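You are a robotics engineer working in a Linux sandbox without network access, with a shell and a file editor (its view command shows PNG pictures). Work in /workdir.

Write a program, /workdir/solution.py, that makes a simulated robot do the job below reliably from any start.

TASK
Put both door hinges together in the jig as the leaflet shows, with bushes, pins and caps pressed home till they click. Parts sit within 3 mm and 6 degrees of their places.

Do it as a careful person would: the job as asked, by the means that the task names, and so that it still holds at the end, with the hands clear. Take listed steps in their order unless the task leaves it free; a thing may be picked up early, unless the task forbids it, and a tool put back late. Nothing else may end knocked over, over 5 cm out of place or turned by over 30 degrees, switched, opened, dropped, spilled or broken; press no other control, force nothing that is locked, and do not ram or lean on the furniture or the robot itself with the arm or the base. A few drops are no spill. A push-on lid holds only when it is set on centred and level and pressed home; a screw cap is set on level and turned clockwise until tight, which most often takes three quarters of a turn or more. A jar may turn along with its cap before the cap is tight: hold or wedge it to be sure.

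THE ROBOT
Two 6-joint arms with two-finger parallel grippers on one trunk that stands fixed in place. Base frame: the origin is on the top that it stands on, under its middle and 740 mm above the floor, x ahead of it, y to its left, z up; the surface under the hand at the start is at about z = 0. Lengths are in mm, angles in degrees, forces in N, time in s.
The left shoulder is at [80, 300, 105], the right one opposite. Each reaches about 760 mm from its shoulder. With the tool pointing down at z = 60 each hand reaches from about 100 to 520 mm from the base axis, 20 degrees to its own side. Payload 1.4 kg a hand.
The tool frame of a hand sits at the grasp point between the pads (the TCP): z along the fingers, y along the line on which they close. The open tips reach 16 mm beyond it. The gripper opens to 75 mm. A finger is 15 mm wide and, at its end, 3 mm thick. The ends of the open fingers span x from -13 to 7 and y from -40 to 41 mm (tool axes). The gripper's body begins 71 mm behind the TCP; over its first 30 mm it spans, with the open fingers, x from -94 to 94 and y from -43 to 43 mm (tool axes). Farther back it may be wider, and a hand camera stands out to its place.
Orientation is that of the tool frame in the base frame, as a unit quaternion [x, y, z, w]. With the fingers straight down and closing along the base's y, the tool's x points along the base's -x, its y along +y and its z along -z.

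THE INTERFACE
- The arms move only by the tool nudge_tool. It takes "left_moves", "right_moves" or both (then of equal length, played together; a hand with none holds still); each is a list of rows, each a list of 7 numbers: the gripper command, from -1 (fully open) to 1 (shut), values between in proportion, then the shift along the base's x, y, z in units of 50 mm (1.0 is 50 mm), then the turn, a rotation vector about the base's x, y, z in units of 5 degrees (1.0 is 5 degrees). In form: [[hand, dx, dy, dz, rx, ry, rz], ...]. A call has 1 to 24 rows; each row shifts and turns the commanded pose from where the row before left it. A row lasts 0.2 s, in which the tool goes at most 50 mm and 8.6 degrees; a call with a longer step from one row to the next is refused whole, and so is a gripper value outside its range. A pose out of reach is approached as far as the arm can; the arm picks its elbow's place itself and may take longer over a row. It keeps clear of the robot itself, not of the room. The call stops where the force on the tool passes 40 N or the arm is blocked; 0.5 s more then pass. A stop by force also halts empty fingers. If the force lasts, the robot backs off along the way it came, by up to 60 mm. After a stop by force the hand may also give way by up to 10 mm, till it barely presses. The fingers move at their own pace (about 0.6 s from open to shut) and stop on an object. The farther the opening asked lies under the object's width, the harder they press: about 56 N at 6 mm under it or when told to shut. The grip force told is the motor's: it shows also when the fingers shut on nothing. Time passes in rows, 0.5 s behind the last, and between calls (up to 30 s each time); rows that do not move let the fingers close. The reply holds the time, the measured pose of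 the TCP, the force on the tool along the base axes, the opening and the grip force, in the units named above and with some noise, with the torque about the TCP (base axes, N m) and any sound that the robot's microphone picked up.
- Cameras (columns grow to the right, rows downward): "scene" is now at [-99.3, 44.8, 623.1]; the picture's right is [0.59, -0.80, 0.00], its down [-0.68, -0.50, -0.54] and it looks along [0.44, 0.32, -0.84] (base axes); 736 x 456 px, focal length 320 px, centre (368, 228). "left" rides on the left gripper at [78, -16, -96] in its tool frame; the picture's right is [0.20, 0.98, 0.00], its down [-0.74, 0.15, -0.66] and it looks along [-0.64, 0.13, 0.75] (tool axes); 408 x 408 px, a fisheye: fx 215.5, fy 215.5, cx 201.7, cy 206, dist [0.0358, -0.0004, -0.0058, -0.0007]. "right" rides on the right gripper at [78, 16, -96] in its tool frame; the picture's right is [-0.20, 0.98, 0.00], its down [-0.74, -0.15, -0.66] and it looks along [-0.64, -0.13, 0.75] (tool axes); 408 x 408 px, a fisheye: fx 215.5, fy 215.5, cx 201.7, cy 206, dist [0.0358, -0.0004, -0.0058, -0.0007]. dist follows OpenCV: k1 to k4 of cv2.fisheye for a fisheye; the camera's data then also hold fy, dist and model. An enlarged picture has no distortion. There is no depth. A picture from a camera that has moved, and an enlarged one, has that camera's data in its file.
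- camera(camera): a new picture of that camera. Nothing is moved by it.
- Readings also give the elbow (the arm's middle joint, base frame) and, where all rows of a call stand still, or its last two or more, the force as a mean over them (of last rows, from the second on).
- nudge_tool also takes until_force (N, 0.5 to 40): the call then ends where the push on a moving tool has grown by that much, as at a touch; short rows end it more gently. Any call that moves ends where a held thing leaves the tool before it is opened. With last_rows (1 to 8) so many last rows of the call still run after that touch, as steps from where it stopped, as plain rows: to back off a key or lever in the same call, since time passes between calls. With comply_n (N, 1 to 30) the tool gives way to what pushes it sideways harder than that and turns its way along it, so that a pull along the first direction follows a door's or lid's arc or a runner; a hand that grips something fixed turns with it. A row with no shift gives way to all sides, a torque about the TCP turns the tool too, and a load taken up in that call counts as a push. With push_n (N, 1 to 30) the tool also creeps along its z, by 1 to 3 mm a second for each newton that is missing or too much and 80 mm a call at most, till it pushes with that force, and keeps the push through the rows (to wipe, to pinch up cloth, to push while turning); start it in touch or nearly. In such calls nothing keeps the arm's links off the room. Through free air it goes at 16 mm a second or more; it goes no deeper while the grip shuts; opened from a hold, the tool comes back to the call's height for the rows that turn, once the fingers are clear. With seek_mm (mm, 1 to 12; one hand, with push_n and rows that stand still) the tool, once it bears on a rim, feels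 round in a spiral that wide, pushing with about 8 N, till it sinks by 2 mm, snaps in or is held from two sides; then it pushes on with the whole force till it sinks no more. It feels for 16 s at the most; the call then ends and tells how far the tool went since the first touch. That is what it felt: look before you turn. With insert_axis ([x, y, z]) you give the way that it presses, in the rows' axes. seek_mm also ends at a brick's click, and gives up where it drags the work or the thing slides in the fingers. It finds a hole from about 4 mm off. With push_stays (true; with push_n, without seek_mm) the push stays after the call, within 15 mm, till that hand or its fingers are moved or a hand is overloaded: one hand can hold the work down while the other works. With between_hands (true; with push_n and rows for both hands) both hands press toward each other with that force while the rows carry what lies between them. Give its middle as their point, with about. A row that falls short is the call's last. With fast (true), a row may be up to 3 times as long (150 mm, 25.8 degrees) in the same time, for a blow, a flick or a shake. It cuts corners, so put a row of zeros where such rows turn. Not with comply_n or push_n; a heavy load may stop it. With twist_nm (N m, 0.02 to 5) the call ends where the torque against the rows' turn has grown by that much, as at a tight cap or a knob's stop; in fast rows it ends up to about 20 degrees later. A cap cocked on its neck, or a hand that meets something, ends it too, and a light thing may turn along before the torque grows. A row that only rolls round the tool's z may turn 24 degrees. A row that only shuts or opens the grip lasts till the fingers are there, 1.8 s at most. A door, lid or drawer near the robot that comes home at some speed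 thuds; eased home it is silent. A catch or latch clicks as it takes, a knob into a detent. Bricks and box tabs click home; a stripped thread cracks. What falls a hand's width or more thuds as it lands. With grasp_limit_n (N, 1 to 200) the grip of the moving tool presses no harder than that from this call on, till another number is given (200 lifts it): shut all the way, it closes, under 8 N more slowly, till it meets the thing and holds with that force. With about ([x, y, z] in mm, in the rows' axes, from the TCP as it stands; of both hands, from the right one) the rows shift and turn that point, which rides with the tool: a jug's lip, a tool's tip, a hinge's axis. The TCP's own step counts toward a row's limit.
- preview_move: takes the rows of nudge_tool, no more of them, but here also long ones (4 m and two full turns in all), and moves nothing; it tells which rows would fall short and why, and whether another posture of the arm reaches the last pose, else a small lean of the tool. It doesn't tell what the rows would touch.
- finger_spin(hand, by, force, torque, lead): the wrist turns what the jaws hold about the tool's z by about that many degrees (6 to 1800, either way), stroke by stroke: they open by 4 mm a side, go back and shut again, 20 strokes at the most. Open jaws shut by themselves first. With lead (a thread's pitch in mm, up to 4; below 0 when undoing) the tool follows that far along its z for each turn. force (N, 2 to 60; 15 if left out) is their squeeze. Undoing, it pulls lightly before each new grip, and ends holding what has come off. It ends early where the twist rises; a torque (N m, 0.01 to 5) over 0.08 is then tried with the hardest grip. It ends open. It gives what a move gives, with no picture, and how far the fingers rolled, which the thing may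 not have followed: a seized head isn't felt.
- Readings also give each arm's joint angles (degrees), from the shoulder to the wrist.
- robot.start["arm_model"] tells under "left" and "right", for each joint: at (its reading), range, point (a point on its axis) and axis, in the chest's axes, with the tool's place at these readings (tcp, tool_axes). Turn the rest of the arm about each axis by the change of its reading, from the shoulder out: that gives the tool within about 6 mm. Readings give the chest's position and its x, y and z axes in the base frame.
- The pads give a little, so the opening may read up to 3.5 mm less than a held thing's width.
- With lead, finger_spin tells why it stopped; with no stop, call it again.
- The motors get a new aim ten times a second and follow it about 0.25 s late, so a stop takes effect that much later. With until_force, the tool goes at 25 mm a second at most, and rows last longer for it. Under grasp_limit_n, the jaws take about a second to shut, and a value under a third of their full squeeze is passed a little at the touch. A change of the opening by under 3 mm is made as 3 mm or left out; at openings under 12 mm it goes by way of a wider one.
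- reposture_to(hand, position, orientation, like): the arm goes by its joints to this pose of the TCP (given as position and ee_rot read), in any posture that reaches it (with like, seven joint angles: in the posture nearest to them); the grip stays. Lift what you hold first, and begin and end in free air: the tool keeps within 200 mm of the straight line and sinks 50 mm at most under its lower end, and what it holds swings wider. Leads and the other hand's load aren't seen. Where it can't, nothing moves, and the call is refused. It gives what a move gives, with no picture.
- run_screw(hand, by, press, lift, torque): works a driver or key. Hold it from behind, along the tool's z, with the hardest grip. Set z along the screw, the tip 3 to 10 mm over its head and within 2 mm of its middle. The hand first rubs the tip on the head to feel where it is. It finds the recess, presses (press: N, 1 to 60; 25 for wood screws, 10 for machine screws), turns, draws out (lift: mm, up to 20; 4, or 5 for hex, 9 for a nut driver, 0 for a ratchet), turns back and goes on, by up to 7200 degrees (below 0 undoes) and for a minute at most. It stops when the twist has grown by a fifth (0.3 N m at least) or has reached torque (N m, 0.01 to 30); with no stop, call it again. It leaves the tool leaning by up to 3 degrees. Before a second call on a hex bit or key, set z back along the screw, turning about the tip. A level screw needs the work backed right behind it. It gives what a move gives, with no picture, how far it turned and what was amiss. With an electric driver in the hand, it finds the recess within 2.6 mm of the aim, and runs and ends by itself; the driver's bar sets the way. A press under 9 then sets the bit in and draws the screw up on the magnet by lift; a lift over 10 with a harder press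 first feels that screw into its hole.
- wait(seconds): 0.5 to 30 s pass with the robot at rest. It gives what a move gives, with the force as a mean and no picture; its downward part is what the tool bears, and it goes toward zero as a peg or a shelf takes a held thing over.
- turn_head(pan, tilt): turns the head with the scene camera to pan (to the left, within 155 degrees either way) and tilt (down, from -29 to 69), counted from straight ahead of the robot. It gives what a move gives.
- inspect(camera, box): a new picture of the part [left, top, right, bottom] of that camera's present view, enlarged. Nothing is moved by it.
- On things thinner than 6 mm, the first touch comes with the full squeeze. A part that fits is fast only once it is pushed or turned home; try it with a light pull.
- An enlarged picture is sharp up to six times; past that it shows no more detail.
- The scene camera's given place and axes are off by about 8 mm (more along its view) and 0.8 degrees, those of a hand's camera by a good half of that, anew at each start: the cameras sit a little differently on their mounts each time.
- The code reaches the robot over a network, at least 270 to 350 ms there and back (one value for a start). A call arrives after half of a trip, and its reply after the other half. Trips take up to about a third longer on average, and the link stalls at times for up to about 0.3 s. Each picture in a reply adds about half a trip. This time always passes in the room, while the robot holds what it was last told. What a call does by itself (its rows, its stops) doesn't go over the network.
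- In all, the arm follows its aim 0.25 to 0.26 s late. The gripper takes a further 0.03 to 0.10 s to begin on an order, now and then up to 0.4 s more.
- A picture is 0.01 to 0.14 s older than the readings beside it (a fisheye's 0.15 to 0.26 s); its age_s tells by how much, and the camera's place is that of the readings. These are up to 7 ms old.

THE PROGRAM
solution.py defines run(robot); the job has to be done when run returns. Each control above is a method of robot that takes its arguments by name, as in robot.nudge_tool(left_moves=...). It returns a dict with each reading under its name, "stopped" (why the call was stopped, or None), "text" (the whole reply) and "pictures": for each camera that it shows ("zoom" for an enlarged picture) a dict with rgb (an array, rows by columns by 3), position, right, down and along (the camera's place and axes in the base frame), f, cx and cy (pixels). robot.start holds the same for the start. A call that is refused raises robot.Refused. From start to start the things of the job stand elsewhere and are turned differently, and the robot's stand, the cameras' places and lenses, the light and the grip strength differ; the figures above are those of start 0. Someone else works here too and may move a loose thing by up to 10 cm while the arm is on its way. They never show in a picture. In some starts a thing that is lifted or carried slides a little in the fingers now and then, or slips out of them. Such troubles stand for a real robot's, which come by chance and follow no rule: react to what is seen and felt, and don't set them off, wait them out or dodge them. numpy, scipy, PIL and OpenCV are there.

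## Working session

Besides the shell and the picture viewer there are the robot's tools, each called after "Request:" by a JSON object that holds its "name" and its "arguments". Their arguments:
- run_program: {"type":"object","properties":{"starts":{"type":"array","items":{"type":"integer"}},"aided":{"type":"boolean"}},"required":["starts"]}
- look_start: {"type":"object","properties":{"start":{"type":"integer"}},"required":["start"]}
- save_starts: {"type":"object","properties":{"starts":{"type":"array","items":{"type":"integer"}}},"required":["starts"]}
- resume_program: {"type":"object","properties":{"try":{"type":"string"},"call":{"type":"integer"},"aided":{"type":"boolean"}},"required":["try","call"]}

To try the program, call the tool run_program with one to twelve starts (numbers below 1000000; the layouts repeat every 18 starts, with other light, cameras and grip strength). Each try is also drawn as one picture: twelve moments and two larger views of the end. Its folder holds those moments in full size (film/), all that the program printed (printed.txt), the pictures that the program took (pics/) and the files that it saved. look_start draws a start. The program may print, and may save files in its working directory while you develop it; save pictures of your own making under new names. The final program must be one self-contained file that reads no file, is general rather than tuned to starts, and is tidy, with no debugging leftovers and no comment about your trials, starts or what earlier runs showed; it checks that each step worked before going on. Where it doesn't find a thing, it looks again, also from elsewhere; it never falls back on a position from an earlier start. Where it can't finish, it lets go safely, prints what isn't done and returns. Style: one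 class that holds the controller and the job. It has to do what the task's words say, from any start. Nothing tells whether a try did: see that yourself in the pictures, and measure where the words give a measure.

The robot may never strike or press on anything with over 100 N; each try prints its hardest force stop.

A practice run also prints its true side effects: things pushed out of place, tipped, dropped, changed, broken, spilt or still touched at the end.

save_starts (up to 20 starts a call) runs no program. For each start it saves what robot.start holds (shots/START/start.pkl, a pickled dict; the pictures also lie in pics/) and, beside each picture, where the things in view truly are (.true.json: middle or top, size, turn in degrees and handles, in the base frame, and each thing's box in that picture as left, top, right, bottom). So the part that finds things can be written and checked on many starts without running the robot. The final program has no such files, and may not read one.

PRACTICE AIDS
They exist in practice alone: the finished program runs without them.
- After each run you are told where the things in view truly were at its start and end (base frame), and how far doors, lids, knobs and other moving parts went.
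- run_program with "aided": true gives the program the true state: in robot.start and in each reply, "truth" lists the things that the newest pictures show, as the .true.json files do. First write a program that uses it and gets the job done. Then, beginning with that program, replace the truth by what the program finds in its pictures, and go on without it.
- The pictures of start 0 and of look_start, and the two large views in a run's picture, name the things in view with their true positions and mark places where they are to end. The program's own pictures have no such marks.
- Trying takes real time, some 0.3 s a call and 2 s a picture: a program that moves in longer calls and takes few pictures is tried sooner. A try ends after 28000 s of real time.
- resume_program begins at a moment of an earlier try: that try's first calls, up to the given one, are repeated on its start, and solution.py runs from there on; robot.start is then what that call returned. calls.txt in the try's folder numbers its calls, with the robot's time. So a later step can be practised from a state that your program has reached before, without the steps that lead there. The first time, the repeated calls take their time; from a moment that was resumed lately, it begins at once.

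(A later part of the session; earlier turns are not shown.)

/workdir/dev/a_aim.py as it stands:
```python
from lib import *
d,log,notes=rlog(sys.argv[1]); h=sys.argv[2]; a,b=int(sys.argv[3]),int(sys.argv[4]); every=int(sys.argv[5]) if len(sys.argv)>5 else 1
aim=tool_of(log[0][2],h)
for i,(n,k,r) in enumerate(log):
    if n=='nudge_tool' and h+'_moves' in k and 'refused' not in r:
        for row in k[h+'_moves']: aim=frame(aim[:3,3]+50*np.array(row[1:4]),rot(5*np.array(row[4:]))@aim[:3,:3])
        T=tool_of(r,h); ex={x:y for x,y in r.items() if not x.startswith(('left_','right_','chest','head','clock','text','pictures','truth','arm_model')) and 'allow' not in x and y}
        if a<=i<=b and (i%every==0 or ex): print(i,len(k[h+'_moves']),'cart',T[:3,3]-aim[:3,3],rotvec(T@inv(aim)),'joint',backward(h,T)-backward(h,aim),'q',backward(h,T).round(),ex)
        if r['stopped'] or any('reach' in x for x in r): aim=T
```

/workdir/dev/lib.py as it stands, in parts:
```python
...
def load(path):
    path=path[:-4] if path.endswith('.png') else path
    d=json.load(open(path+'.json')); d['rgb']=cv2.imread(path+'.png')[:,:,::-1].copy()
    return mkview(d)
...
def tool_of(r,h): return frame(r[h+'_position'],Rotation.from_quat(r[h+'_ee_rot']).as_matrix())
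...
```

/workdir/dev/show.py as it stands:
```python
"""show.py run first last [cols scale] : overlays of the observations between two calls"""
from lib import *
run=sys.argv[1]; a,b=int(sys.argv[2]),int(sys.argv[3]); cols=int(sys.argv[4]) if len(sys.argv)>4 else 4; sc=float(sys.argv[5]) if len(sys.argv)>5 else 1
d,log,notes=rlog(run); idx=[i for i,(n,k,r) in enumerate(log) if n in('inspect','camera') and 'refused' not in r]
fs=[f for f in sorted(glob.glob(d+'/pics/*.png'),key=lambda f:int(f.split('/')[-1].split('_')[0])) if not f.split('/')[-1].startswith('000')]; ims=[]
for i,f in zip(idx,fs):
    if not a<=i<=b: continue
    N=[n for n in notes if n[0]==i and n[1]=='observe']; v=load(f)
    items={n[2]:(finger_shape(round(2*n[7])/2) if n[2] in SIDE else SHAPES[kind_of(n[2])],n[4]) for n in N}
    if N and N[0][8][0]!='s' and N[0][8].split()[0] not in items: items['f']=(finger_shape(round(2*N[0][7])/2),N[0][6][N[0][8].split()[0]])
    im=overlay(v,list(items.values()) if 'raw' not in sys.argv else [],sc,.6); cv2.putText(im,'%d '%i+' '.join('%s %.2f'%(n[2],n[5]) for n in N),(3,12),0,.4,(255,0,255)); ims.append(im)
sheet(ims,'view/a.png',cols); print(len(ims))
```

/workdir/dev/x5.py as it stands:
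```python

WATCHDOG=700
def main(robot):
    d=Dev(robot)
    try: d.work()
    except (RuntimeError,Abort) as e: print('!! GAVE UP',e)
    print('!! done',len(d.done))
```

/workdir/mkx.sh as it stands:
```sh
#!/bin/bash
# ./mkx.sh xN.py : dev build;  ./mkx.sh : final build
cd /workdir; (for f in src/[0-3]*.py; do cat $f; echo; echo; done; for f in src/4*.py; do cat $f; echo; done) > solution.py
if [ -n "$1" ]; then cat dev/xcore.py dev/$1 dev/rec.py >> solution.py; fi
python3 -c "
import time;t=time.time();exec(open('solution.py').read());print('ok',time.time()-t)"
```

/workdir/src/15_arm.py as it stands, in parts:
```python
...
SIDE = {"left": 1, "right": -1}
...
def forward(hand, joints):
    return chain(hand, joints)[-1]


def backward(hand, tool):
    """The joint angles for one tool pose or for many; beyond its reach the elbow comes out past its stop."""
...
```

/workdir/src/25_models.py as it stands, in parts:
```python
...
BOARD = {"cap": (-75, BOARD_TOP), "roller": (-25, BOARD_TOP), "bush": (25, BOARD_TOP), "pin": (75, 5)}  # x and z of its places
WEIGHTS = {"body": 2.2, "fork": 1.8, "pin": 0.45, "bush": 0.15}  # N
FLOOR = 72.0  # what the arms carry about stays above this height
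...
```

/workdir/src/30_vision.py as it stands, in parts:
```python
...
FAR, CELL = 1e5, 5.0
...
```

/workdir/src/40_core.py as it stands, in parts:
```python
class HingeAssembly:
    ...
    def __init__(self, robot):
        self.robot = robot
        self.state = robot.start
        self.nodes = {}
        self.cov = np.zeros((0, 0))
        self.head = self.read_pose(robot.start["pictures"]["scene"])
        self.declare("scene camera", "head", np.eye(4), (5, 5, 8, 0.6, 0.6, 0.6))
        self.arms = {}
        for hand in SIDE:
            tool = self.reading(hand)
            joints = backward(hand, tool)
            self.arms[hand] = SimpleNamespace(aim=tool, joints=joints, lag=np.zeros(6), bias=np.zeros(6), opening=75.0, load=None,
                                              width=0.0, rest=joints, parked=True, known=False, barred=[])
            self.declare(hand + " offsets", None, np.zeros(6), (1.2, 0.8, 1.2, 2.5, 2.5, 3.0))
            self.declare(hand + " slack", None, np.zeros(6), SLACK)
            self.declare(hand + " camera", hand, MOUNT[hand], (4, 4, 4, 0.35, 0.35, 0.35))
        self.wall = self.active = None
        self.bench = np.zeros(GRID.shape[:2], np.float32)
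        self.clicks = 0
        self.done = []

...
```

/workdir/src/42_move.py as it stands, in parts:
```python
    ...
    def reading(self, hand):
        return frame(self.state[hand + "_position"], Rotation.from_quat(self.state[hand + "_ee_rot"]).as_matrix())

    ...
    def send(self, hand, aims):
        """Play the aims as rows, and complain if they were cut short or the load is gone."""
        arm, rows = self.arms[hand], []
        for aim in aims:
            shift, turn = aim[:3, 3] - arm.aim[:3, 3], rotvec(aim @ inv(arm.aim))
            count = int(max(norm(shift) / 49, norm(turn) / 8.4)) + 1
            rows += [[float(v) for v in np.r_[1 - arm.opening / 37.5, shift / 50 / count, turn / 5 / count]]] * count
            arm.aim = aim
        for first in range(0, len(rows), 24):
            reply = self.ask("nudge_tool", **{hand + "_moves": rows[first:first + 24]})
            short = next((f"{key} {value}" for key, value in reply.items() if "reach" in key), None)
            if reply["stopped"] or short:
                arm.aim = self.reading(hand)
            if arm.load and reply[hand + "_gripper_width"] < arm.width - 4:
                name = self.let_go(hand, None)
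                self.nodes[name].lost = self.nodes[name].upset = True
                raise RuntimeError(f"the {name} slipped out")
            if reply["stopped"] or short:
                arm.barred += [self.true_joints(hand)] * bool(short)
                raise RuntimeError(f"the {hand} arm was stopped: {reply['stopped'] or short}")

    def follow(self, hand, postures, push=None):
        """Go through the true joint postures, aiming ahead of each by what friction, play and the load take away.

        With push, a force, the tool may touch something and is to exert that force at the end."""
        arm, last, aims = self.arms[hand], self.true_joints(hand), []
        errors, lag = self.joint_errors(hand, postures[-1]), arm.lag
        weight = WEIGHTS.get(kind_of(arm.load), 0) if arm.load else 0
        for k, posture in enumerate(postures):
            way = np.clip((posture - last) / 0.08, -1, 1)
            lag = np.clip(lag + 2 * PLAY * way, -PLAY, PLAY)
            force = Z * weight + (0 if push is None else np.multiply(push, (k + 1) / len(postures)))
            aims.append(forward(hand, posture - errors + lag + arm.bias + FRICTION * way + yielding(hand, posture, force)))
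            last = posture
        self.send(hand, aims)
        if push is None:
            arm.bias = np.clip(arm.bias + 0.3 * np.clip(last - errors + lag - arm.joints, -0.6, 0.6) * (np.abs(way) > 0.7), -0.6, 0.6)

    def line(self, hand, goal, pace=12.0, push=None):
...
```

```bash
cd /workdir/dev; python3 - <<'E'
from lib import *
seen=set()
for f in sorted(glob.glob('/workdir/runs/*/log.pkl')):
    try: log,_=pickle.load(open(f,'rb'))
    except Exception as e: continue
    for i,(n,k,r) in enumerate(log):
        for x,y in r.items():
            if not x.startswith(('left_','right_','chest','head','clock','text','pictures','truth','arm_model')) and y:
                key=(x[:12],str(y)[:25]) if 'reach' not in x else x[:5]
                if key not in seen: seen.add(key); print(f.split('/')[-2],i,n,repr(x),str(y)[:330])
E
sed -n '/#30 /,/#52 /p' ../runs/021_start1/log.txt | cut -c1-150; python3 show.py 021_start1 30 52 4 0.8 raw
```

```text
013_start1 1 nudge_tool "left joints allow a turn about the tool's z of" [120.0, -120.0]
013_start1 2 nudge_tool "right joints allow a turn about the tool's z of" [120.0, -120.0]
013_start1 4 nudge_tool "right joints allow a turn about the tool's z of" [120.0, -130.0]
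013_start1 11 nudge_tool "right joints allow a turn about the tool's z of" [240.0, -10.0]
013_start1 15 nudge_tool "right joints allow a turn about the tool's z of" [230.0, -10.0]
013_start1 17 nudge_tool "right joints allow a turn about the tool's z of" [30.0, -210.0]
013_start1 24 nudge_tool "right joints allow a turn about the tool's z of" [160.0, -90.0]
013_start1 25 nudge_tool "right joints allow a turn about the tool's z of" [210.0, -40.0]
013_start1 28 nudge_tool "right joints allow a turn about the tool's z of" [200.0, -40.0]
013_start1 30 nudge_tool "right joints allow a turn about the tool's z of" [80.0, -160.0]
013_start1 38 nudge_tool "right joints allow a turn about the tool's z of" [150.0, -100.0]
013_start1 47 nudge_tool "right joints allow a turn about the tool's z of" [130.0, -110.0]
013_start1 51 nudge_tool "right joints allow a turn about the tool's z of" [130.0, -120.0]
013_start1 54 nudge_tool "right joints allow a turn about the tool's z of" [60.0, -190.0]
013_start1 59 nudge_tool "right joints allow a turn about the tool's z of" [80.0, -170.0]
013_start1 66 nudge_tool "right joints allow a turn about the tool's z of" [20.0, -220.0]
013_start1 71 nudge_tool "right joints allow a turn about the tool's z of" [40.0, -210.0]
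013_start1 79 nudge_tool "right joints allow a turn about the tool's z of" [180.0, -60.0]
013_start1 83 nudge_tool "right joints allow a turn about the tool's z of" [190.0, -60.0]
013_start1 90 nudge_tool "right joints allow a turn about the tool's z of" [160.0, -100.0]
013_start1 94 nudge_tool "right joints allow a turn about the tool's z of" [140.0, -100.0]
013_start1 98 nudge_tool "right joints allow a turn about the tool's z of" [150.0, -90.0]
013_start1 99 nudge_tool "right joints allow a turn about the tool's z of" [60.0, -180.0]
013_start1 106 nudge_tool "right joints allow a turn about the tool's z of" [40.0, -200.0]
013_start1 118 nudge_tool "right joints allow a turn about the tool's z of" [50.0, -200.0]
013_start1 145 nudge_tool "right joints allow a turn about the tool's z of" [100.0, -140.0]
013_start1 153 nudge_tool "right joints allow a turn about the tool's z of" [70.0, -170.0]
013_start1 154 nudge_tool "right joints allow a turn about the tool's z of" [70.0, -70.0]
013_start1 160 nudge_tool "right joints allow a turn about the tool's z of" [140.0, -110.0]
013_start1 165 nudge_tool "right joints allow a turn about the tool's z of" [190.0, -50.0]
013_start1 173 nudge_tool "right joints allow a turn about the tool's z of" [30.0, -220.0]
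013_start1 188 nudge_tool "left joints allow a turn about the tool's z of" [70.0, -170.0]
013_start1 193 nudge_tool "left joints allow a turn about the tool's z of" [60.0, -180.0]
013_start1 203 nudge_tool "left joints allow a turn about the tool's z of" [110.0, -130.0]
013_start1 205 nudge_tool "left joints allow a turn about the tool's z of" [50.0, -190.0]
013_start1 209 nudge_tool "left joints allow a turn about the tool's z of" [50.0, -180.0]
013_start1 212 nudge_tool "left joints allow a turn about the tool's z of" [40.0, -200.0]
013_start1 216 nudge_tool "left joints allow a turn about the tool's z of" [50.0, -200.0]
013_start1 220 nudge_tool "left joints allow a turn about the tool's z of" [80.0, -80.0]
013_start1 221 nudge_tool 'left hand out of reach, approached as far as the arm can' row 9 (row 9: the arm would meet the robot's body; short by 4.0 mm and 4.0 degrees)
013_start1 221 nudge_tool "left joints allow a turn about the tool's z of" [120.0, -40.0]
013_start1 225 nudge_tool "left joints allow a turn about the tool's z of" [200.0, -40.0]
013_start1 233 nudge_tool "left joints allow a turn about the tool's z of" [180.0, -60.0]
013_start1 246 nudge_tool "left joints allow a turn about the tool's z of" [80.0, -160.0]
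013_start1 253 nudge_tool "left joints allow a turn about the tool's z of" [130.0, -110.0]
013_start1 261 nudge_tool "left joints allow a turn about the tool's z of" [90.0, -160.0]
013_start1 265 nudge_tool "left joints allow a turn about the tool's z of" [90.0, -150.0]
013_start1 285 nudge_tool "left joints allow a turn about the tool's z of" [20.0, -70.0]
013_start1 289 nudge_tool "left joints allow a turn about the tool's z of" [30.0, -70.0]
013_start1 292 nudge_tool "left joints allow a turn about the tool's z of" [30.0, -210.0]
013_start1 310 nudge_tool "left joints allow a turn about the tool's z of" [70.0, -160.0]
013_start1 319 nudge_tool "left joints allow a turn about the tool's z of" [0.0, -240.0]
013_start1 324 nudge_tool "left joints allow a turn about the tool's z of" [60.0, -130.0]
013_start1 325 nudge_tool "left joints allow a turn about the tool's z of" [110.0, -90.0]
013_start1 329 nudge_tool "left joints allow a turn about the tool's z of" [100.0, 0.0]
013_start1 353 nudge_tool "left joints allow a turn about the tool's z of" [110.0, -140.0]
013_start1 354 nudge_tool "left joints allow a turn about the tool's z of" [100.0, -140.0]
014_start1 1 nudge_tool "left joints allow a turn about the tool's z of" [140.0, -100.0]
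014_start1 3 nudge_tool "left joints allow a turn about the tool's z of" [160.0, -80.0]
014_start1 5 nudge_tool "left joints allow a turn about the tool's z of" [0.0, -250.0]
014_start1 13 nudge_tool "left joints allow a turn about the tool's z of" [20.0, -10.0]
014_start1 15 nudge_tool "left joints allow a turn about the tool's z of" [30.0, -10.0]
014_start1 17 nudge_tool "left joints allow a turn about the tool's z of" [30.0, 0.0]
014_start1 25 nudge_tool "left joints allow a turn about the tool's z of" [30.0, -200.0]
014_start1 29 nudge_tool "left joints allow a turn about the tool's z of" [130.0, -120.0]
014_start1 30 nudge_tool "left joints allow a turn about the tool's z of" [220.0, -20.0]
014_start1 31 nudge_tool "left joints allow a turn about the tool's z of" [250.0, 0.0]
015_start1 8 nudge_tool "right joints allow a turn about the tool's z of" [110.0, -130.0]
016_start1 15 nudge_tool "left joints allow a turn about the tool's z of" [150.0, -100.0]
016_start1 24 nudge_tool "left joints allow a turn about the tool's z of" [190.0, -50.0]
017_start1 79 nudge_tool 'heard' snap
017_start1 83 nudge_tool "left joints allow a turn about the tool's z of" [80.0, -180.0]
017_start1 85 nudge_tool "left joints allow a turn about the tool's z of" [0.0, -10.0]
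017_start1 90 nudge_tool "left joints allow a turn about the tool's z of" [70.0, -190.0]
017_start1 92 nudge_tool "left joints allow a turn about the tool's z of" [20.0, -230.0]
017_start1 94 nudge_tool "left joints allow a turn about the tool's z of" [20.0, -220.0]
017_start1 102 nudge_tool "left joints allow a turn about the tool's z of" [10.0, -230.0]
017_start1 112 nudge_tool "left joints allow a turn about the tool's z of" [120.0, -130.0]
017_start1 141 nudge_tool 'stopped' stopped in row 1 (right hand): the force on the tool passed its limit at 40 N (the readings are from after the stop); the commanded pose is now the measured one
017_start1 141 nudge_tool 'stops so far' 1, the hardest at 40 N
017_start1 141 nudge_tool 'stopped in row 1 (right hand)' the force on the tool passed its limit at 40 N (the readings are from after the stop); the commanded pose is now the measured one
017_start1 157 nudge_tool "right joints allow a turn about the tool's z of" [110.0, -140.0]
017_start1 159 nudge_tool "right joints allow a turn about the tool's z of" [110.0, -10.0]
017_start1 161 nudge_tool 'stops so far' 2, the hardest at 42 N
018_start1 3 preview_move 'left hand would fall short' row 5, 6, 7, 8, 9, 10, 11, 12, 13 (row 5: the arm would meet the robot's body; short by 35.0 mm and 10.0 degrees; no clear posture reaches the last pose from here; it does with the tool turned by [-8.0, -29.0, 0.0] degrees about the base axes)
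018_start1 8 preview_move 'left hand would fall short' row 5, 6, 7, 9, 10, 11, 12 (row 5: the arm would meet the robot's body; short by 56.0 mm and 16.0 degrees; no clear posture reaches the last pose from here; it does with the tool turned by [21.0, -21.0, 0.0] degrees about the base axes)
018_start1 11 preview_move 'left hand would fall short' row 5, 6, 8, 9, 10, 11 (row 5: the arm would meet the robot's body; short by 85.0 mm and 23.0 degrees; no clear posture reaches the last pose from here)
018_start1 13 preview_move 'left hand would fall short' row 5, 6, 9, 10, 11 (row 5: the arm would meet the robot's body; short by 85.0 mm and 23.0 degrees; no clear posture reaches the last pose from here; it does with the tool turned by [13.0, -7.0, 0.0] degrees about the base axes)
018_start1 15 preview_move 'left hand would fall short' row 5, 8, 9, 10, 11 (row 5: the arm would meet the robot's body; short by 29.0 mm and 8.0 degrees; no clear posture reaches the last pose from here)
018_start1 17 preview_move 'left hand would fall short' row 5, 9, 10, 11 (row 5: the arm would meet the robot's body; short by 29.0 mm and 8.0 degrees; no clear posture reaches the last pose from here; it does with the tool turned by [15.0, -26.0, 0.0] degrees about the base axes)
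018_start1 19 preview_move 'left hand would fall short' row 7, 8, 9, 10 (row 7: the arm would meet the robot's body; short by 29.0 mm and 0.0 degrees; no clear posture reaches the last pose from here)
018_start1 21 preview_move 'left hand would fall short' row 8, 9, 10 (row 8: the arm would meet the robot's body; short by 15.0 mm and 0.0 degrees; no clear posture reaches the last pose from here; it does with the tool turned by [15.0, 0.0, 0.0] degrees about the base axes)
018_start1 23 preview_move 'left hand would fall short' row 6, 7, 8, 9, 10 (row 6: the arm would meet the robot's body; short by 4.0 mm and 0.0 degrees; no clear posture reaches the last pose from here)
018_start1 27 preview_move 'left hand would fall short' row 5, 6, 7, 8, 9 (row 5: the arm would meet the robot's body; short by 4.0 mm and 0.0 degrees; no clear posture reaches the last pose from here)
018_start1 28 preview_move 'left hand would fall short' row 6, 7, 8, 9 (row 6: the arm would meet the robot's body; short by 8.0 mm and 0.0 degrees; no clear posture reaches the last pose from here; it does with the tool turned by [26.0, 15.0, 0.0] degrees about the base axes)
018_start1 29 preview_move 'left hand would fall short' row 7, 8, 9 (row 7: the arm would meet the robot's body; short by 15.0 mm and 0.0 degrees; no clear posture reaches the last pose from here; it does with the tool turned by [13.0, 8.0, 0.0] degrees about the base axes)
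018_start1 31 preview_move 'left hand would fall short' row 4, 5, 6, 7, 8 (row 4: the arm would meet the robot's body; short by 7.0 mm and 0.0 degrees; no clear posture reaches the last pose from here; it does with the tool turned by [30.0, 0.0, 0.0] degrees about the base axes)
018_start1 32 preview_move 'left hand would fall short' row 5, 6, 7, 8 (row 5: the arm would meet the robot's body; short by 11.0 mm and 0.0 degrees; no clear posture reaches the last pose from here; it does with the tool turned by [21.0, 21.0, 0.0] degrees about the base axes)
018_start1 33 preview_move 'left hand would fall short' row 6, 7, 8 (row 6: the arm would meet the robot's body; short by 17.0 mm and 0.0 degrees; no clear posture reaches the last pose from here; it does with the tool turned by [11.0, 11.0, 0.0] degrees about the base axes)
018_start1 39 preview_move 'left hand would fall short' row 3, 4, 5, 6, 7 (row 3: the arm would meet the robot's body; short by 3.0 mm and 0.0 degrees; no clear posture reaches the last pose from here; it does with the tool turned by [26.0, 15.0, 0.0] degrees about the base axes)
018_start1 40 preview_move 'left hand would fall short' row 4, 5, 6, 7 (row 4: the arm would meet the robot's body; short by 9.0 mm and 0.0 degrees; no clear posture reaches the last pose from here; it does with the tool turned by [8.0, 29.0, 0.0] degrees about the base axes)
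018_start1 41 preview_move 'left hand would fall short' row 5, 6, 7 (row 5: the arm would meet the robot's body; short by 16.0 mm and 0.0 degrees; no clear posture reaches the last pose from here; it does with the tool turned by [4.0, 14.0, 0.0] degrees about the base axes)
018_start1 71 preview_move 'left hand would fall short' row 7, 8, 9, 10, 11 (row 7: the arm would meet the robot's body; short by 5.0 mm and 0.0 degrees; no clear posture reaches the last pose from here)
018_start1 72 preview_move 'left hand would fall short' row 8, 9, 10, 11 (row 8: the arm would meet the robot's body; short by 8.0 mm and 0.0 degrees; no clear posture reaches the last pose from here; it does with the tool turned by [-29.0, -8.0, 0.0] degrees about the base axes)
018_start1 73 preview_move 'left hand would fall short' row 9, 10, 11 (row 9: the arm would meet the robot's body; short by 16.0 mm and 0.0 degrees; no clear posture reaches the last pose from here; it does with the tool turned by [-14.0, -4.0, 0.0] degrees about the base axes)
018_start1 79 preview_move 'right hand would fall short' row 5, 6, 7, 8, 9, 10, 11, 12, 13 (row 5: the arm would meet the robot's body; short by 35.0 mm and 10.0 degrees; no clear posture reaches the last pose from here; it does with the tool turned by [8.0, -29.0, 0.0] degrees about the base axes)
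018_start1 83 preview_move 'right hand would fall short' row 5, 6, 8, 9, 10, 11 (row 5: the arm would meet the robot's body; short by 85.0 mm and 23.0 degrees; no clear posture reaches the last pose from here)
018_start1 87 preview_move 'right hand would fall short' row 7, 8, 9, 10 (row 7: the arm would meet the robot's body; short by 27.0 mm and 0.0 degrees; no clear posture reaches the last pose from here)
018_start1 89 preview_move 'right hand would fall short' row 8, 9, 10 (row 8: the arm would meet the robot's body; short by 13.0 mm and 0.0 degrees; no clear posture reaches the last pose from here; it does with the tool turned by [-15.0, 0.0, 0.0] degrees about the base axes)
018_start1 91 preview_move 'right hand would fall short' row 5, 6, 7, 8, 9 (row 5: the arm would meet the robot's body; short by 6.0 mm and 0.0 degrees; no clear posture reaches the last pose from here)
018_start1 92 preview_move 'right hand would fall short' row 6, 7, 8, 9 (row 6: the arm would meet the robot's body; short by 10.0 mm and 0.0 degrees; no clear posture reaches the last pose from here; it does with the tool turned by [-15.0, -26.0, 0.0] degrees about the base axes)
018_start1 93 preview_move 'right hand would fall short' row 7, 8, 9 (row 7: the arm would meet the robot's body; short by 16.0 mm and 0.0 degrees; no clear posture reaches the last pose from here; it does with the tool turned by [-14.0, -4.0, 0.0] degrees about the base axes)
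018_start1 95 preview_move 'right hand would fall short' row 4, 5, 6, 7, 8 (row 4: the arm would meet the robot's body; short by 7.0 mm and 0.0 degrees; no clear posture reaches the last pose from here; it does with the tool turned by [-29.0, 8.0, 0.0] degrees about the base axes)
018_start1 96 preview_move 'right hand would fall short' row 5, 6, 7, 8 (row 5: the arm would meet the robot's body; short by 11.0 mm and 0.0 degrees; no clear posture reaches the last pose from here; it does with the tool turned by [-26.0, -15.0, 0.0] degrees about the base axes)
018_start1 97 preview_move 'right hand would fall short' row 6, 7, 8 (row 6: the arm would meet the robot's body; short by 18.0 mm and 0.0 degrees; no clear posture reaches the last pose from here; it does with the tool turned by [-14.0, 4.0, 0.0] degrees about the base axes)
018_start1 99 preview_move 'right hand would fall short' row 3, 4, 5, 6, 7 (row 3: the arm would meet the robot's body; short by 9.0 mm and 0.0 degrees; no clear posture reaches the last pose from here; it does with the tool turned by [-21.0, 21.0, 0.0] degrees about the base axes)
018_start1 100 preview_move 'right hand would fall short' row 4, 5, 6, 7 (row 4: the arm would meet the robot's body; short by 12.0 mm and 0.0 degrees; no clear posture reaches the last pose from here; it does with the tool turned by [-30.0, 0.0, 0.0] degrees about the base axes)
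018_start1 101 preview_move 'right hand would fall short' row 5, 6, 7 (row 5: the arm would meet the robot's body; short by 19.0 mm and 0.0 degrees; no clear posture reaches the last pose from here; it does with the tool turned by [-11.0, 11.0, 0.0] degrees about the base axes)
018_start1 111 preview_move 'right hand would fall short' row 6, 7, 8, 9, 10 (row 6: the arm would meet the robot's body; short by 5.0 mm and 0.0 degrees; no clear posture reaches the last pose from here)
018_start1 115 preview_move 'right hand would fall short' row 7, 8, 9, 10, 11 (row 7: the arm would meet the robot's body; short by 3.0 mm and 0.0 degrees; no clear posture reaches the last pose from here)
018_start1 116 preview_move 'right hand would fall short' row 8, 9, 10, 11 (row 8: the arm would meet the robot's body; short by 7.0 mm and 0.0 degrees; no clear posture reaches the last pose from here; it does with the tool turned by [15.0, 26.0, 0.0] degrees about the base axes)
018_start1 117 preview_move 'right hand would fall short' row 9, 10, 11 (row 9: the arm would meet the robot's body; short by 16.0 mm and 0.0 degrees; no clear posture reaches the last pose from here; it does with the tool turned by [14.0, 4.0, 0.0] degrees about the base axes)
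018_start1 152 nudge_tool "right joints allow a turn about the tool's z of" [100.0, -150.0]
018_start1 155 nudge_tool "right joints allow a turn about the tool's z of" [90.0, -150.0]
018_start1 234 nudge_tool "right joints allow a turn about the tool's z of" [110.0, -150.0]
018_start1 257 nudge_tool "left joints allow a turn about the tool's z of" [90.0, -110.0]
018_start1 259 nudge_tool "left joints allow a turn about the tool's z of" [80.0, -110.0]
018_start1 261 nudge_tool "left joints allow a turn about the tool's z of" [70.0, -110.0]
018_start1 271 nudge_tool "right joints allow a turn about the tool's z of" [70.0, -180.0]
020_start0 12 nudge_tool "left joints allow a turn about the tool's z of" [80.0, -90.0]
020_start0 14 nudge_tool "left joints allow a turn about the tool's z of" [30.0, -90.0]
020_start0 16 nudge_tool "left joints allow a turn about the tool's z of" [20.0, -90.0]
020_start0 22 nudge_tool "left joints allow a turn about the tool's z of" [160.0, -90.0]
020_start0 24 nudge_tool "left joints allow a turn about the tool's z of" [80.0, -190.0]
020_start0 26 nudge_tool "left joints allow a turn about the tool's z of" [70.0, -20.0]
020_start0 27 nudge_tool "left joints allow a turn about the tool's z of" [80.0, -30.0]
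020_start0 31 nudge_tool "left joints allow a turn about the tool's z of" [70.0, -10.0]
020_start0 32 nudge_tool "left joints allow a turn about the tool's z of" [60.0, -10.0]
020_start0 37 nudge_tool "left joints allow a turn about the tool's z of" [170.0, -70.0]
020_start0 50 nudge_tool "left joints allow a turn about the tool's z of" [90.0, -170.0]
020_start0 83 nudge_tool "left joints allow a turn about the tool's z of" [170.0, -90.0]
020_start0 88 nudge_tool "left joints allow a turn about the tool's z of" [40.0, -90.0]
020_start0 102 nudge_tool "left joints allow a turn about the tool's z of" [10.0, -220.0]
020_start0 111 nudge_tool "left joints allow a turn about the tool's z of" [160.0, -100.0]
020_start0 124 nudge_tool "left joints allow a turn about the tool's z of" [30.0, -100.0]
020_start0 126 nudge_tool "left joints allow a turn about the tool's z of" [20.0, -100.0]
020_start0 139 nudge_tool "left joints allow a turn about the tool's z of" [140.0, -110.0]
020_start0 153 nudge_tool "left joints allow a turn about the tool's z of" [150.0, -110.0]
020_start0 165 nudge_tool 'stopped' stopped in row 6 (left hand): the held thing left the tool; the commanded pose is now the measured one
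020_start0 165 nudge_tool 'stopped in row 6 (left hand)' the held thing left the tool; the commanded pose is now the measured one
020_start0 170 nudge_tool "left joints allow a turn about the tool's z of" [150.0, -90.0]
020_start0 179 nudge_tool "left joints allow a turn about the tool's z of" [100.0, -150.0]
020_start0 187 nudge_tool "left joints allow a turn about the tool's z of" [100.0, -160.0]
020_start0 291 nudge_tool 'heard' pop
020_start0 390 nudge_tool "left joints allow a turn about the tool's z of" [160.0, -110.0]
020_start1 19 nudge_tool "right joints allow a turn about the tool's z of" [80.0, -120.0]
020_start1 24 nudge_tool "left joints allow a turn about the tool's z of" [230.0, -10.0]
020_start1 58 nudge_tool "left joints allow a turn about the tool's z of" [80.0, -170.0]
020_start1 89 nudge_tool "right joints allow a turn about the tool's z of" [20.0, -230.0]
020_start1 127 nudge_tool "right joints allow a turn about the tool's z of" [100.0, -160.0]
020_start1 132 nudge_tool "right joints allow a turn about the tool's z of" [90.0, -160.0]
020_start1 158 nudge_tool "right joints allow a turn about the tool's z of" [90.0, -120.0]
020_start1 163 nudge_tool "left joints allow a turn about the tool's z of" [0.0, -20.0]
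020_start1 170 nudge_tool "left joints allow a turn about the tool's z of" [70.0, -30.0]
020_start1 191 nudge_tool "left joints allow a turn about the tool's z of" [60.0, -190.0]
020_start1 198 nudge_tool "right joints allow a turn about the tool's z of" [70.0, -160.0]
021_start0 18 nudge_tool "left joints allow a turn about the tool's z of" [10.0, -90.0]
021_start0 28 nudge_tool "left joints allow a turn about the tool's z of" [80.0, -40.0]
021_start0 78 nudge_tool "left joints allow a turn about the tool's z of" [130.0, -100.0]
021_start0 110 nudge_tool "left joints allow a turn about the tool's z of" [20.0, -210.0]
021_start0 127 nudge_tool "left joints allow a turn about the tool's z of" [60.0, -200.0]
021_start0 131 nudge_tool "left joints allow a turn about the tool's z of" [60.0, -40.0]
021_start0 132 nudge_tool "left joints allow a turn about the tool's z of" [60.0, -30.0]
021_start0 179 nudge_tool "left joints allow a turn about the tool's z of" [230.0, -20.0]
021_start0 198 nudge_tool "left joints allow a turn about the tool's z of" [70.0, -180.0]
021_start0 253 nudge_tool "left joints allow a turn about the tool's z of" [110.0, -120.0]
021_start1 37 nudge_tool 'stopped' stopped in row 5 (left hand): the held thing left the tool; the commanded pose is now the measured one
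021_start1 42 nudge_tool "left joints allow a turn about the tool's z of" [170.0, -80.0]
021_start1 182 nudge_tool "right joints allow a turn about the tool's z of" [50.0, -190.0]
021_start1 676 nudge_tool "right joints allow a turn about the tool's z of" [40.0, -150.0]
021_start1 678 nudge_tool "right joints allow a turn about the tool's z of" [40.0, -160.0]
021_start1 687 nudge_tool "right joints allow a turn about the tool's z of" [40.0, -140.0]
021_start1 709 nudge_tool "right joints allow a turn about the tool's z of" [40.0, -130.0]
8
```

View /workdir/view/a.png

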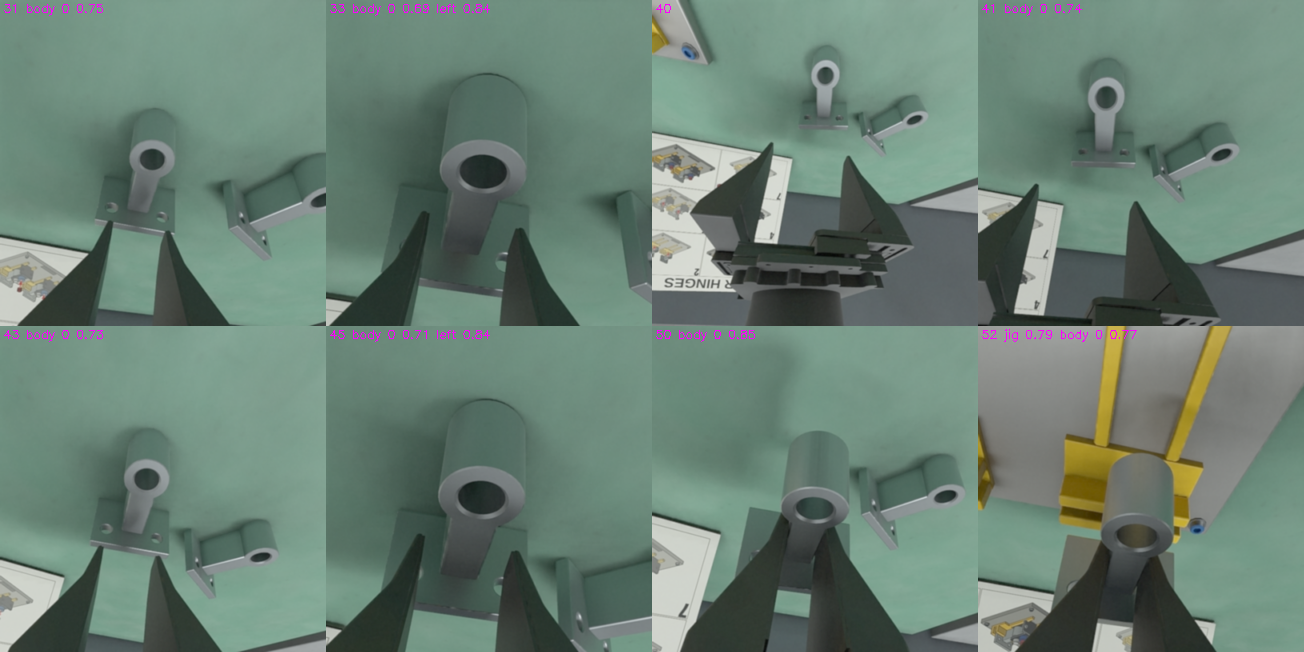

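```bash
cd /workdir/dev; python3 - <<'E'
s=open('a_aim.py').read()
s=s.replace("        if r['stopped'] or any('reach' in x for x in r): aim=T\n","    if r.get('stopped') or ('R' in sys.argv and any('reach' in x for x in r)): aim=tool_of(r,h)\n")
s=s.replace(",ex)",",str(ex)[:60])")
open('a_aim.py','w').write(s)
E
python3 a_aim.py 021_start1 right 270 300 6 | cut -c1-160; echo; python3 a_aim.py 013_start1 left 219 226 1 | cut -c1-160; echo;  python3 a_aim.py 013_start1 left 219 226 1 R| cut -c1-160; sed -n '/#163 /,/#200 /p' ../runs/021_start0/log.txt | grep -v settle | cut -c1-130; python3 show.py 021_start0 165 200 5 0.6 raw
```

```text
276 2 cart [ 0.75 -0.77 -6.14] [-1.33 -0.07  0.58] joint [ 0.01  1.4  -1.05  0.85 -0.22 -0.62] q [ 79.  42. -29.  67.  -8.  39.] {}
282 1 cart [-1.07  0.56 -4.08] [-0.62  0.21  0.35] joint [ 0.11  0.91 -0.65  0.36  0.13 -0.22] q [ 79.  42. -25.  61.  -9.  40.] {}
288 7 cart [-0.08  0.26  4.44] [0.02 0.31 0.09] joint [-0.19 -0.12 -0.94  1.11  0.32 -0.26] q [ 68. -14.  41.  57. -13.  65.] {}
294 2 cart [ 2.36  0.62 -2.07] [-0.14 -0.34 -0.17] joint [-0.24  0.45  0.15 -0.62 -0.36 -0.11] q [ 68. -14.  41.  57. -13.  65.] {}
300 1 cart [ 1.09 -2.74 -3.8 ] [-0.99 -0.08 -0.11] joint [-0.19  0.58  0.43 -0.15 -0.43 -0.12] q [ 68. -14.  41.  58. -13.  65.] {}

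220 24 cart [-0.28 -1.02 -1.59] [ 0.83  0.79 -0.14] joint [ 0.23  1.15 -0.8   0.62 -0.62  0.3 ] q [-76.   4.  15.  65.   5. -39.] {}
221 14 cart [-22.57  28.68  -0.55] [ 12.91   8.49 -28.7 ] joint [ 2.16  1.59 -3.01  5.29 -9.9  31.62] q [-78.   0.  19.  65.  14. -70.] {'left hand out of reach
224 1 cart [-21.44  32.62   0.16] [ 12.64   6.13 -28.44] joint [ 1.4   0.96 -2.53  5.98 -8.12 30.38] q [-78.   1.  19.  64.  14. -69.] {}
225 1 cart [-22.8   28.08  -9.59] [ 12.84   5.91 -27.89] joint [ 1.69  1.82 -1.77  4.33 -9.01 29.89] q [-77.   0.  19.  61.  14. -72.] {}

220 24 cart [-0.28 -1.02 -1.59] [ 0.83  0.79 -0.14] joint [ 0.23  1.15 -0.8   0.62 -0.62  0.3 ] q [-76.   4.  15.  65.   5. -39.] {}
221 14 cart [-22.57  28.68  -0.55] [ 12.91   8.49 -28.7 ] joint [ 2.16  1.59 -3.01  5.29 -9.9  31.62] q [-78.   0.  19.  65.  14. -70.] {'left hand out of reach
224 1 cart [1.13 3.94 0.72] [ 0.04 -1.48  0.64] joint [-0.49 -1.    0.85  0.09  1.57 -0.99] q [-78.   1.  19.  64.  14. -69.] {}
225 1 cart [-0.23 -0.6  -9.04] [ 0.17 -0.72  1.4 ] joint [-0.58  0.39  1.65 -1.59  1.05 -1.89] q [-77.   0.  19.  61.  14. -72.] {}
   #163 see fork 1    found 0.82 n 362 surprise  2.8 [-0.65  0.3   0.92 -0.23  0.09  0.12]
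   #163 see left      found 0.85 n 162 surprise 17.9 [ 0.26  0.    0.28 -0.3  -0.03 -0.07]
#166 gripped 29.6 [ 0.11 -1.62 -0.32 -0.41 -0.04 -0.19]
#168 !! fork 1 the fork 1 slipped out
   #172 see fork 1    found 0.42 n 290 surprise -1.0 [454.51   0.79  65.32]
   #173 see fork 1    found 0.40 n 329 surprise -1.0 [476.15  98.22  42.81]
   #174 see fork 1    found 0.89 n 290 surprise -1.0 [266.08  43.43  17.62]
#174 pick fork 1 left 39.13175360241427 8 [ 15.69 -58.57  27.18]
   #176 see fork 1    found 0.89 n 276 surprise 11.4 [ 1.32  7.92  3.23  0.58 -0.75  0.14]
   #178 see fork 1    found 0.87 n 296 surprise  5.2 [ 0.63  1.62 -0.76  0.09 -0.13  0.1 ]
   #178 see left      found 0.81 n 129 surprise 11.0 [ 1.43 -0.02 -0.97 -0.12  0.05  0.1 ]
#182 gripped 7.2 [-1.47 -0.89 -1.07  0.23  0.43 -0.14]
   #185 see fork 1    found 0.89 n 254 surprise  4.8 [ 0.89  1.52 -0.07  0.34  0.02 -0.08]
#191 pick fork 1 left 5.603994707712529 30 [ -3.93  -3.93 -89.94]
   #194 see fork 1    found 0.85 n 390 surprise  4.3 [-2.86 -3.05  0.54 -0.65  0.43 -0.1 ]
   #196 see fork 1    found 0.80 n 362 surprise  2.4 [-0.66 -0.59  0.26 -0.33  0.07 -0.06]
   #196 see left      found 0.84 n 161 surprise 14.3 [ 0.33 -0.08  0.15 -0.25  0.02 -0.14]
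#200 gripped 29.6 [-1.15  0.03 -0.26 -0.14  0.23 -0.58]
9
```

View /workdir/view/a.png

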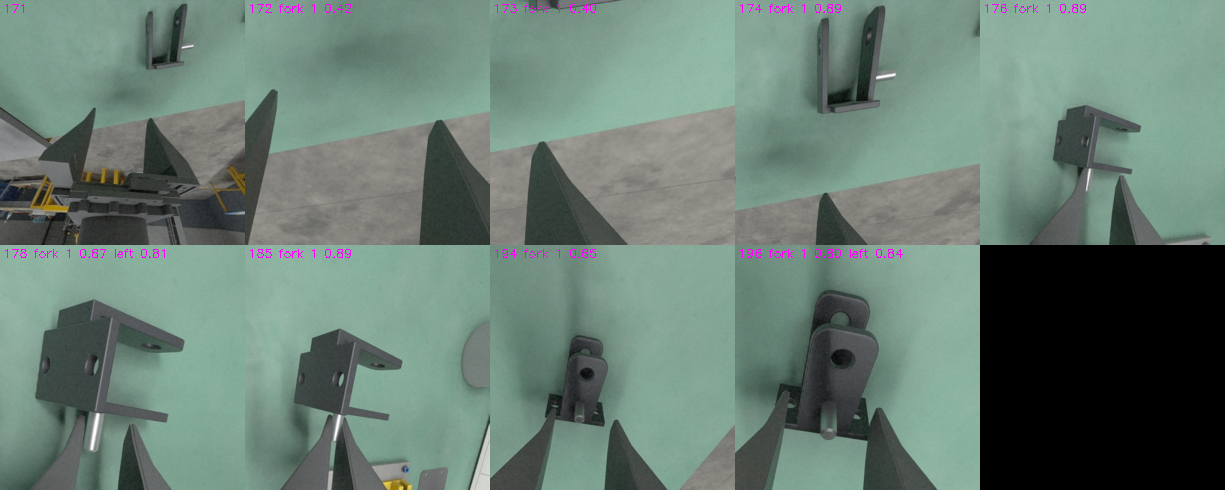

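```bash
cd /workdir; ls runs/021_start0; python3 - <<'E'
p='src/42_move.py'; s=open(p).read()
s=s.replace('''            if reply["stopped"] or short:
                arm.aim = self.reading(hand)
''','''            if short:
                arm.aim, arm.steady = self.reading(hand), 0
            if reply["stopped"]:
                for each in SIDE:
                    self.arms[each].aim = self.reading(each)
''')
s=s.replace('''            arm.bias = np.clip(arm.bias + 0.3 * np.clip(last - errors + lag - arm.joints, -0.6, 0.6) * (np.abs(way) > 0.7), -0.6, 0.6)
''','''            miss = (last - errors + lag - arm.joints) * (np.abs(way) > 0.7)
            arm.steady += 1
            if arm.steady < 8:  # after a row fell short, the pose that the robot was left aiming at has to be learnt
                arm.aim = forward(hand, backward(hand, arm.aim) - miss / arm.steady)
            else:
                arm.bias = np.clip(arm.bias + 0.3 * np.clip(miss, -0.6, 0.6), -1, 1)
''')
open(p,'w').write(s)
p='src/40_core.py'; s=open(p).read()
s=s.replace("known=False, barred=[])","known=False, barred=[], steady=FAR)")
open(p,'w').write(s)
p='src/25_models.py'; s=open(p).read()
s=s.replace('WEIGHTS = {"body": 2.2,','WEIGHTS = {"body": 2.8,')
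open(p,'w').write(s)
E
cat > dev/sum.py <<'E'
import sys,glob,re
for d in sorted(glob.glob('/workdir/runs/%s_*'%sys.argv[1]),key=lambda d:int(d.split('start')[-1])):
    L=open(d+'/log.txt').read().splitlines(); n=int(d.split('start')[-1])
    done=[l.split() for l in L if ' DONE ' in l]
    print(d.split('/')[-1],'(layout %d)'%(n%18),'done',len(done),'calls',' '.join(x[0][1:] for x in done))
    last=None
    for l in L:
        if '!!' in l and not l.startswith('!! done'):
            k=re.sub(r'^#\d+ ','',l)
            if k!=last: print('     ',l[:170])
            last=k
E
sed -i 's/WATCHDOG=700/WATCHDOG=1100/' dev/x5.py; ./mkx.sh x5.py
```

```text
calls.txt
film
film.png
log.pkl
log.txt
pics
printed.txt
solution.py
ok 0.7489438056945801
```

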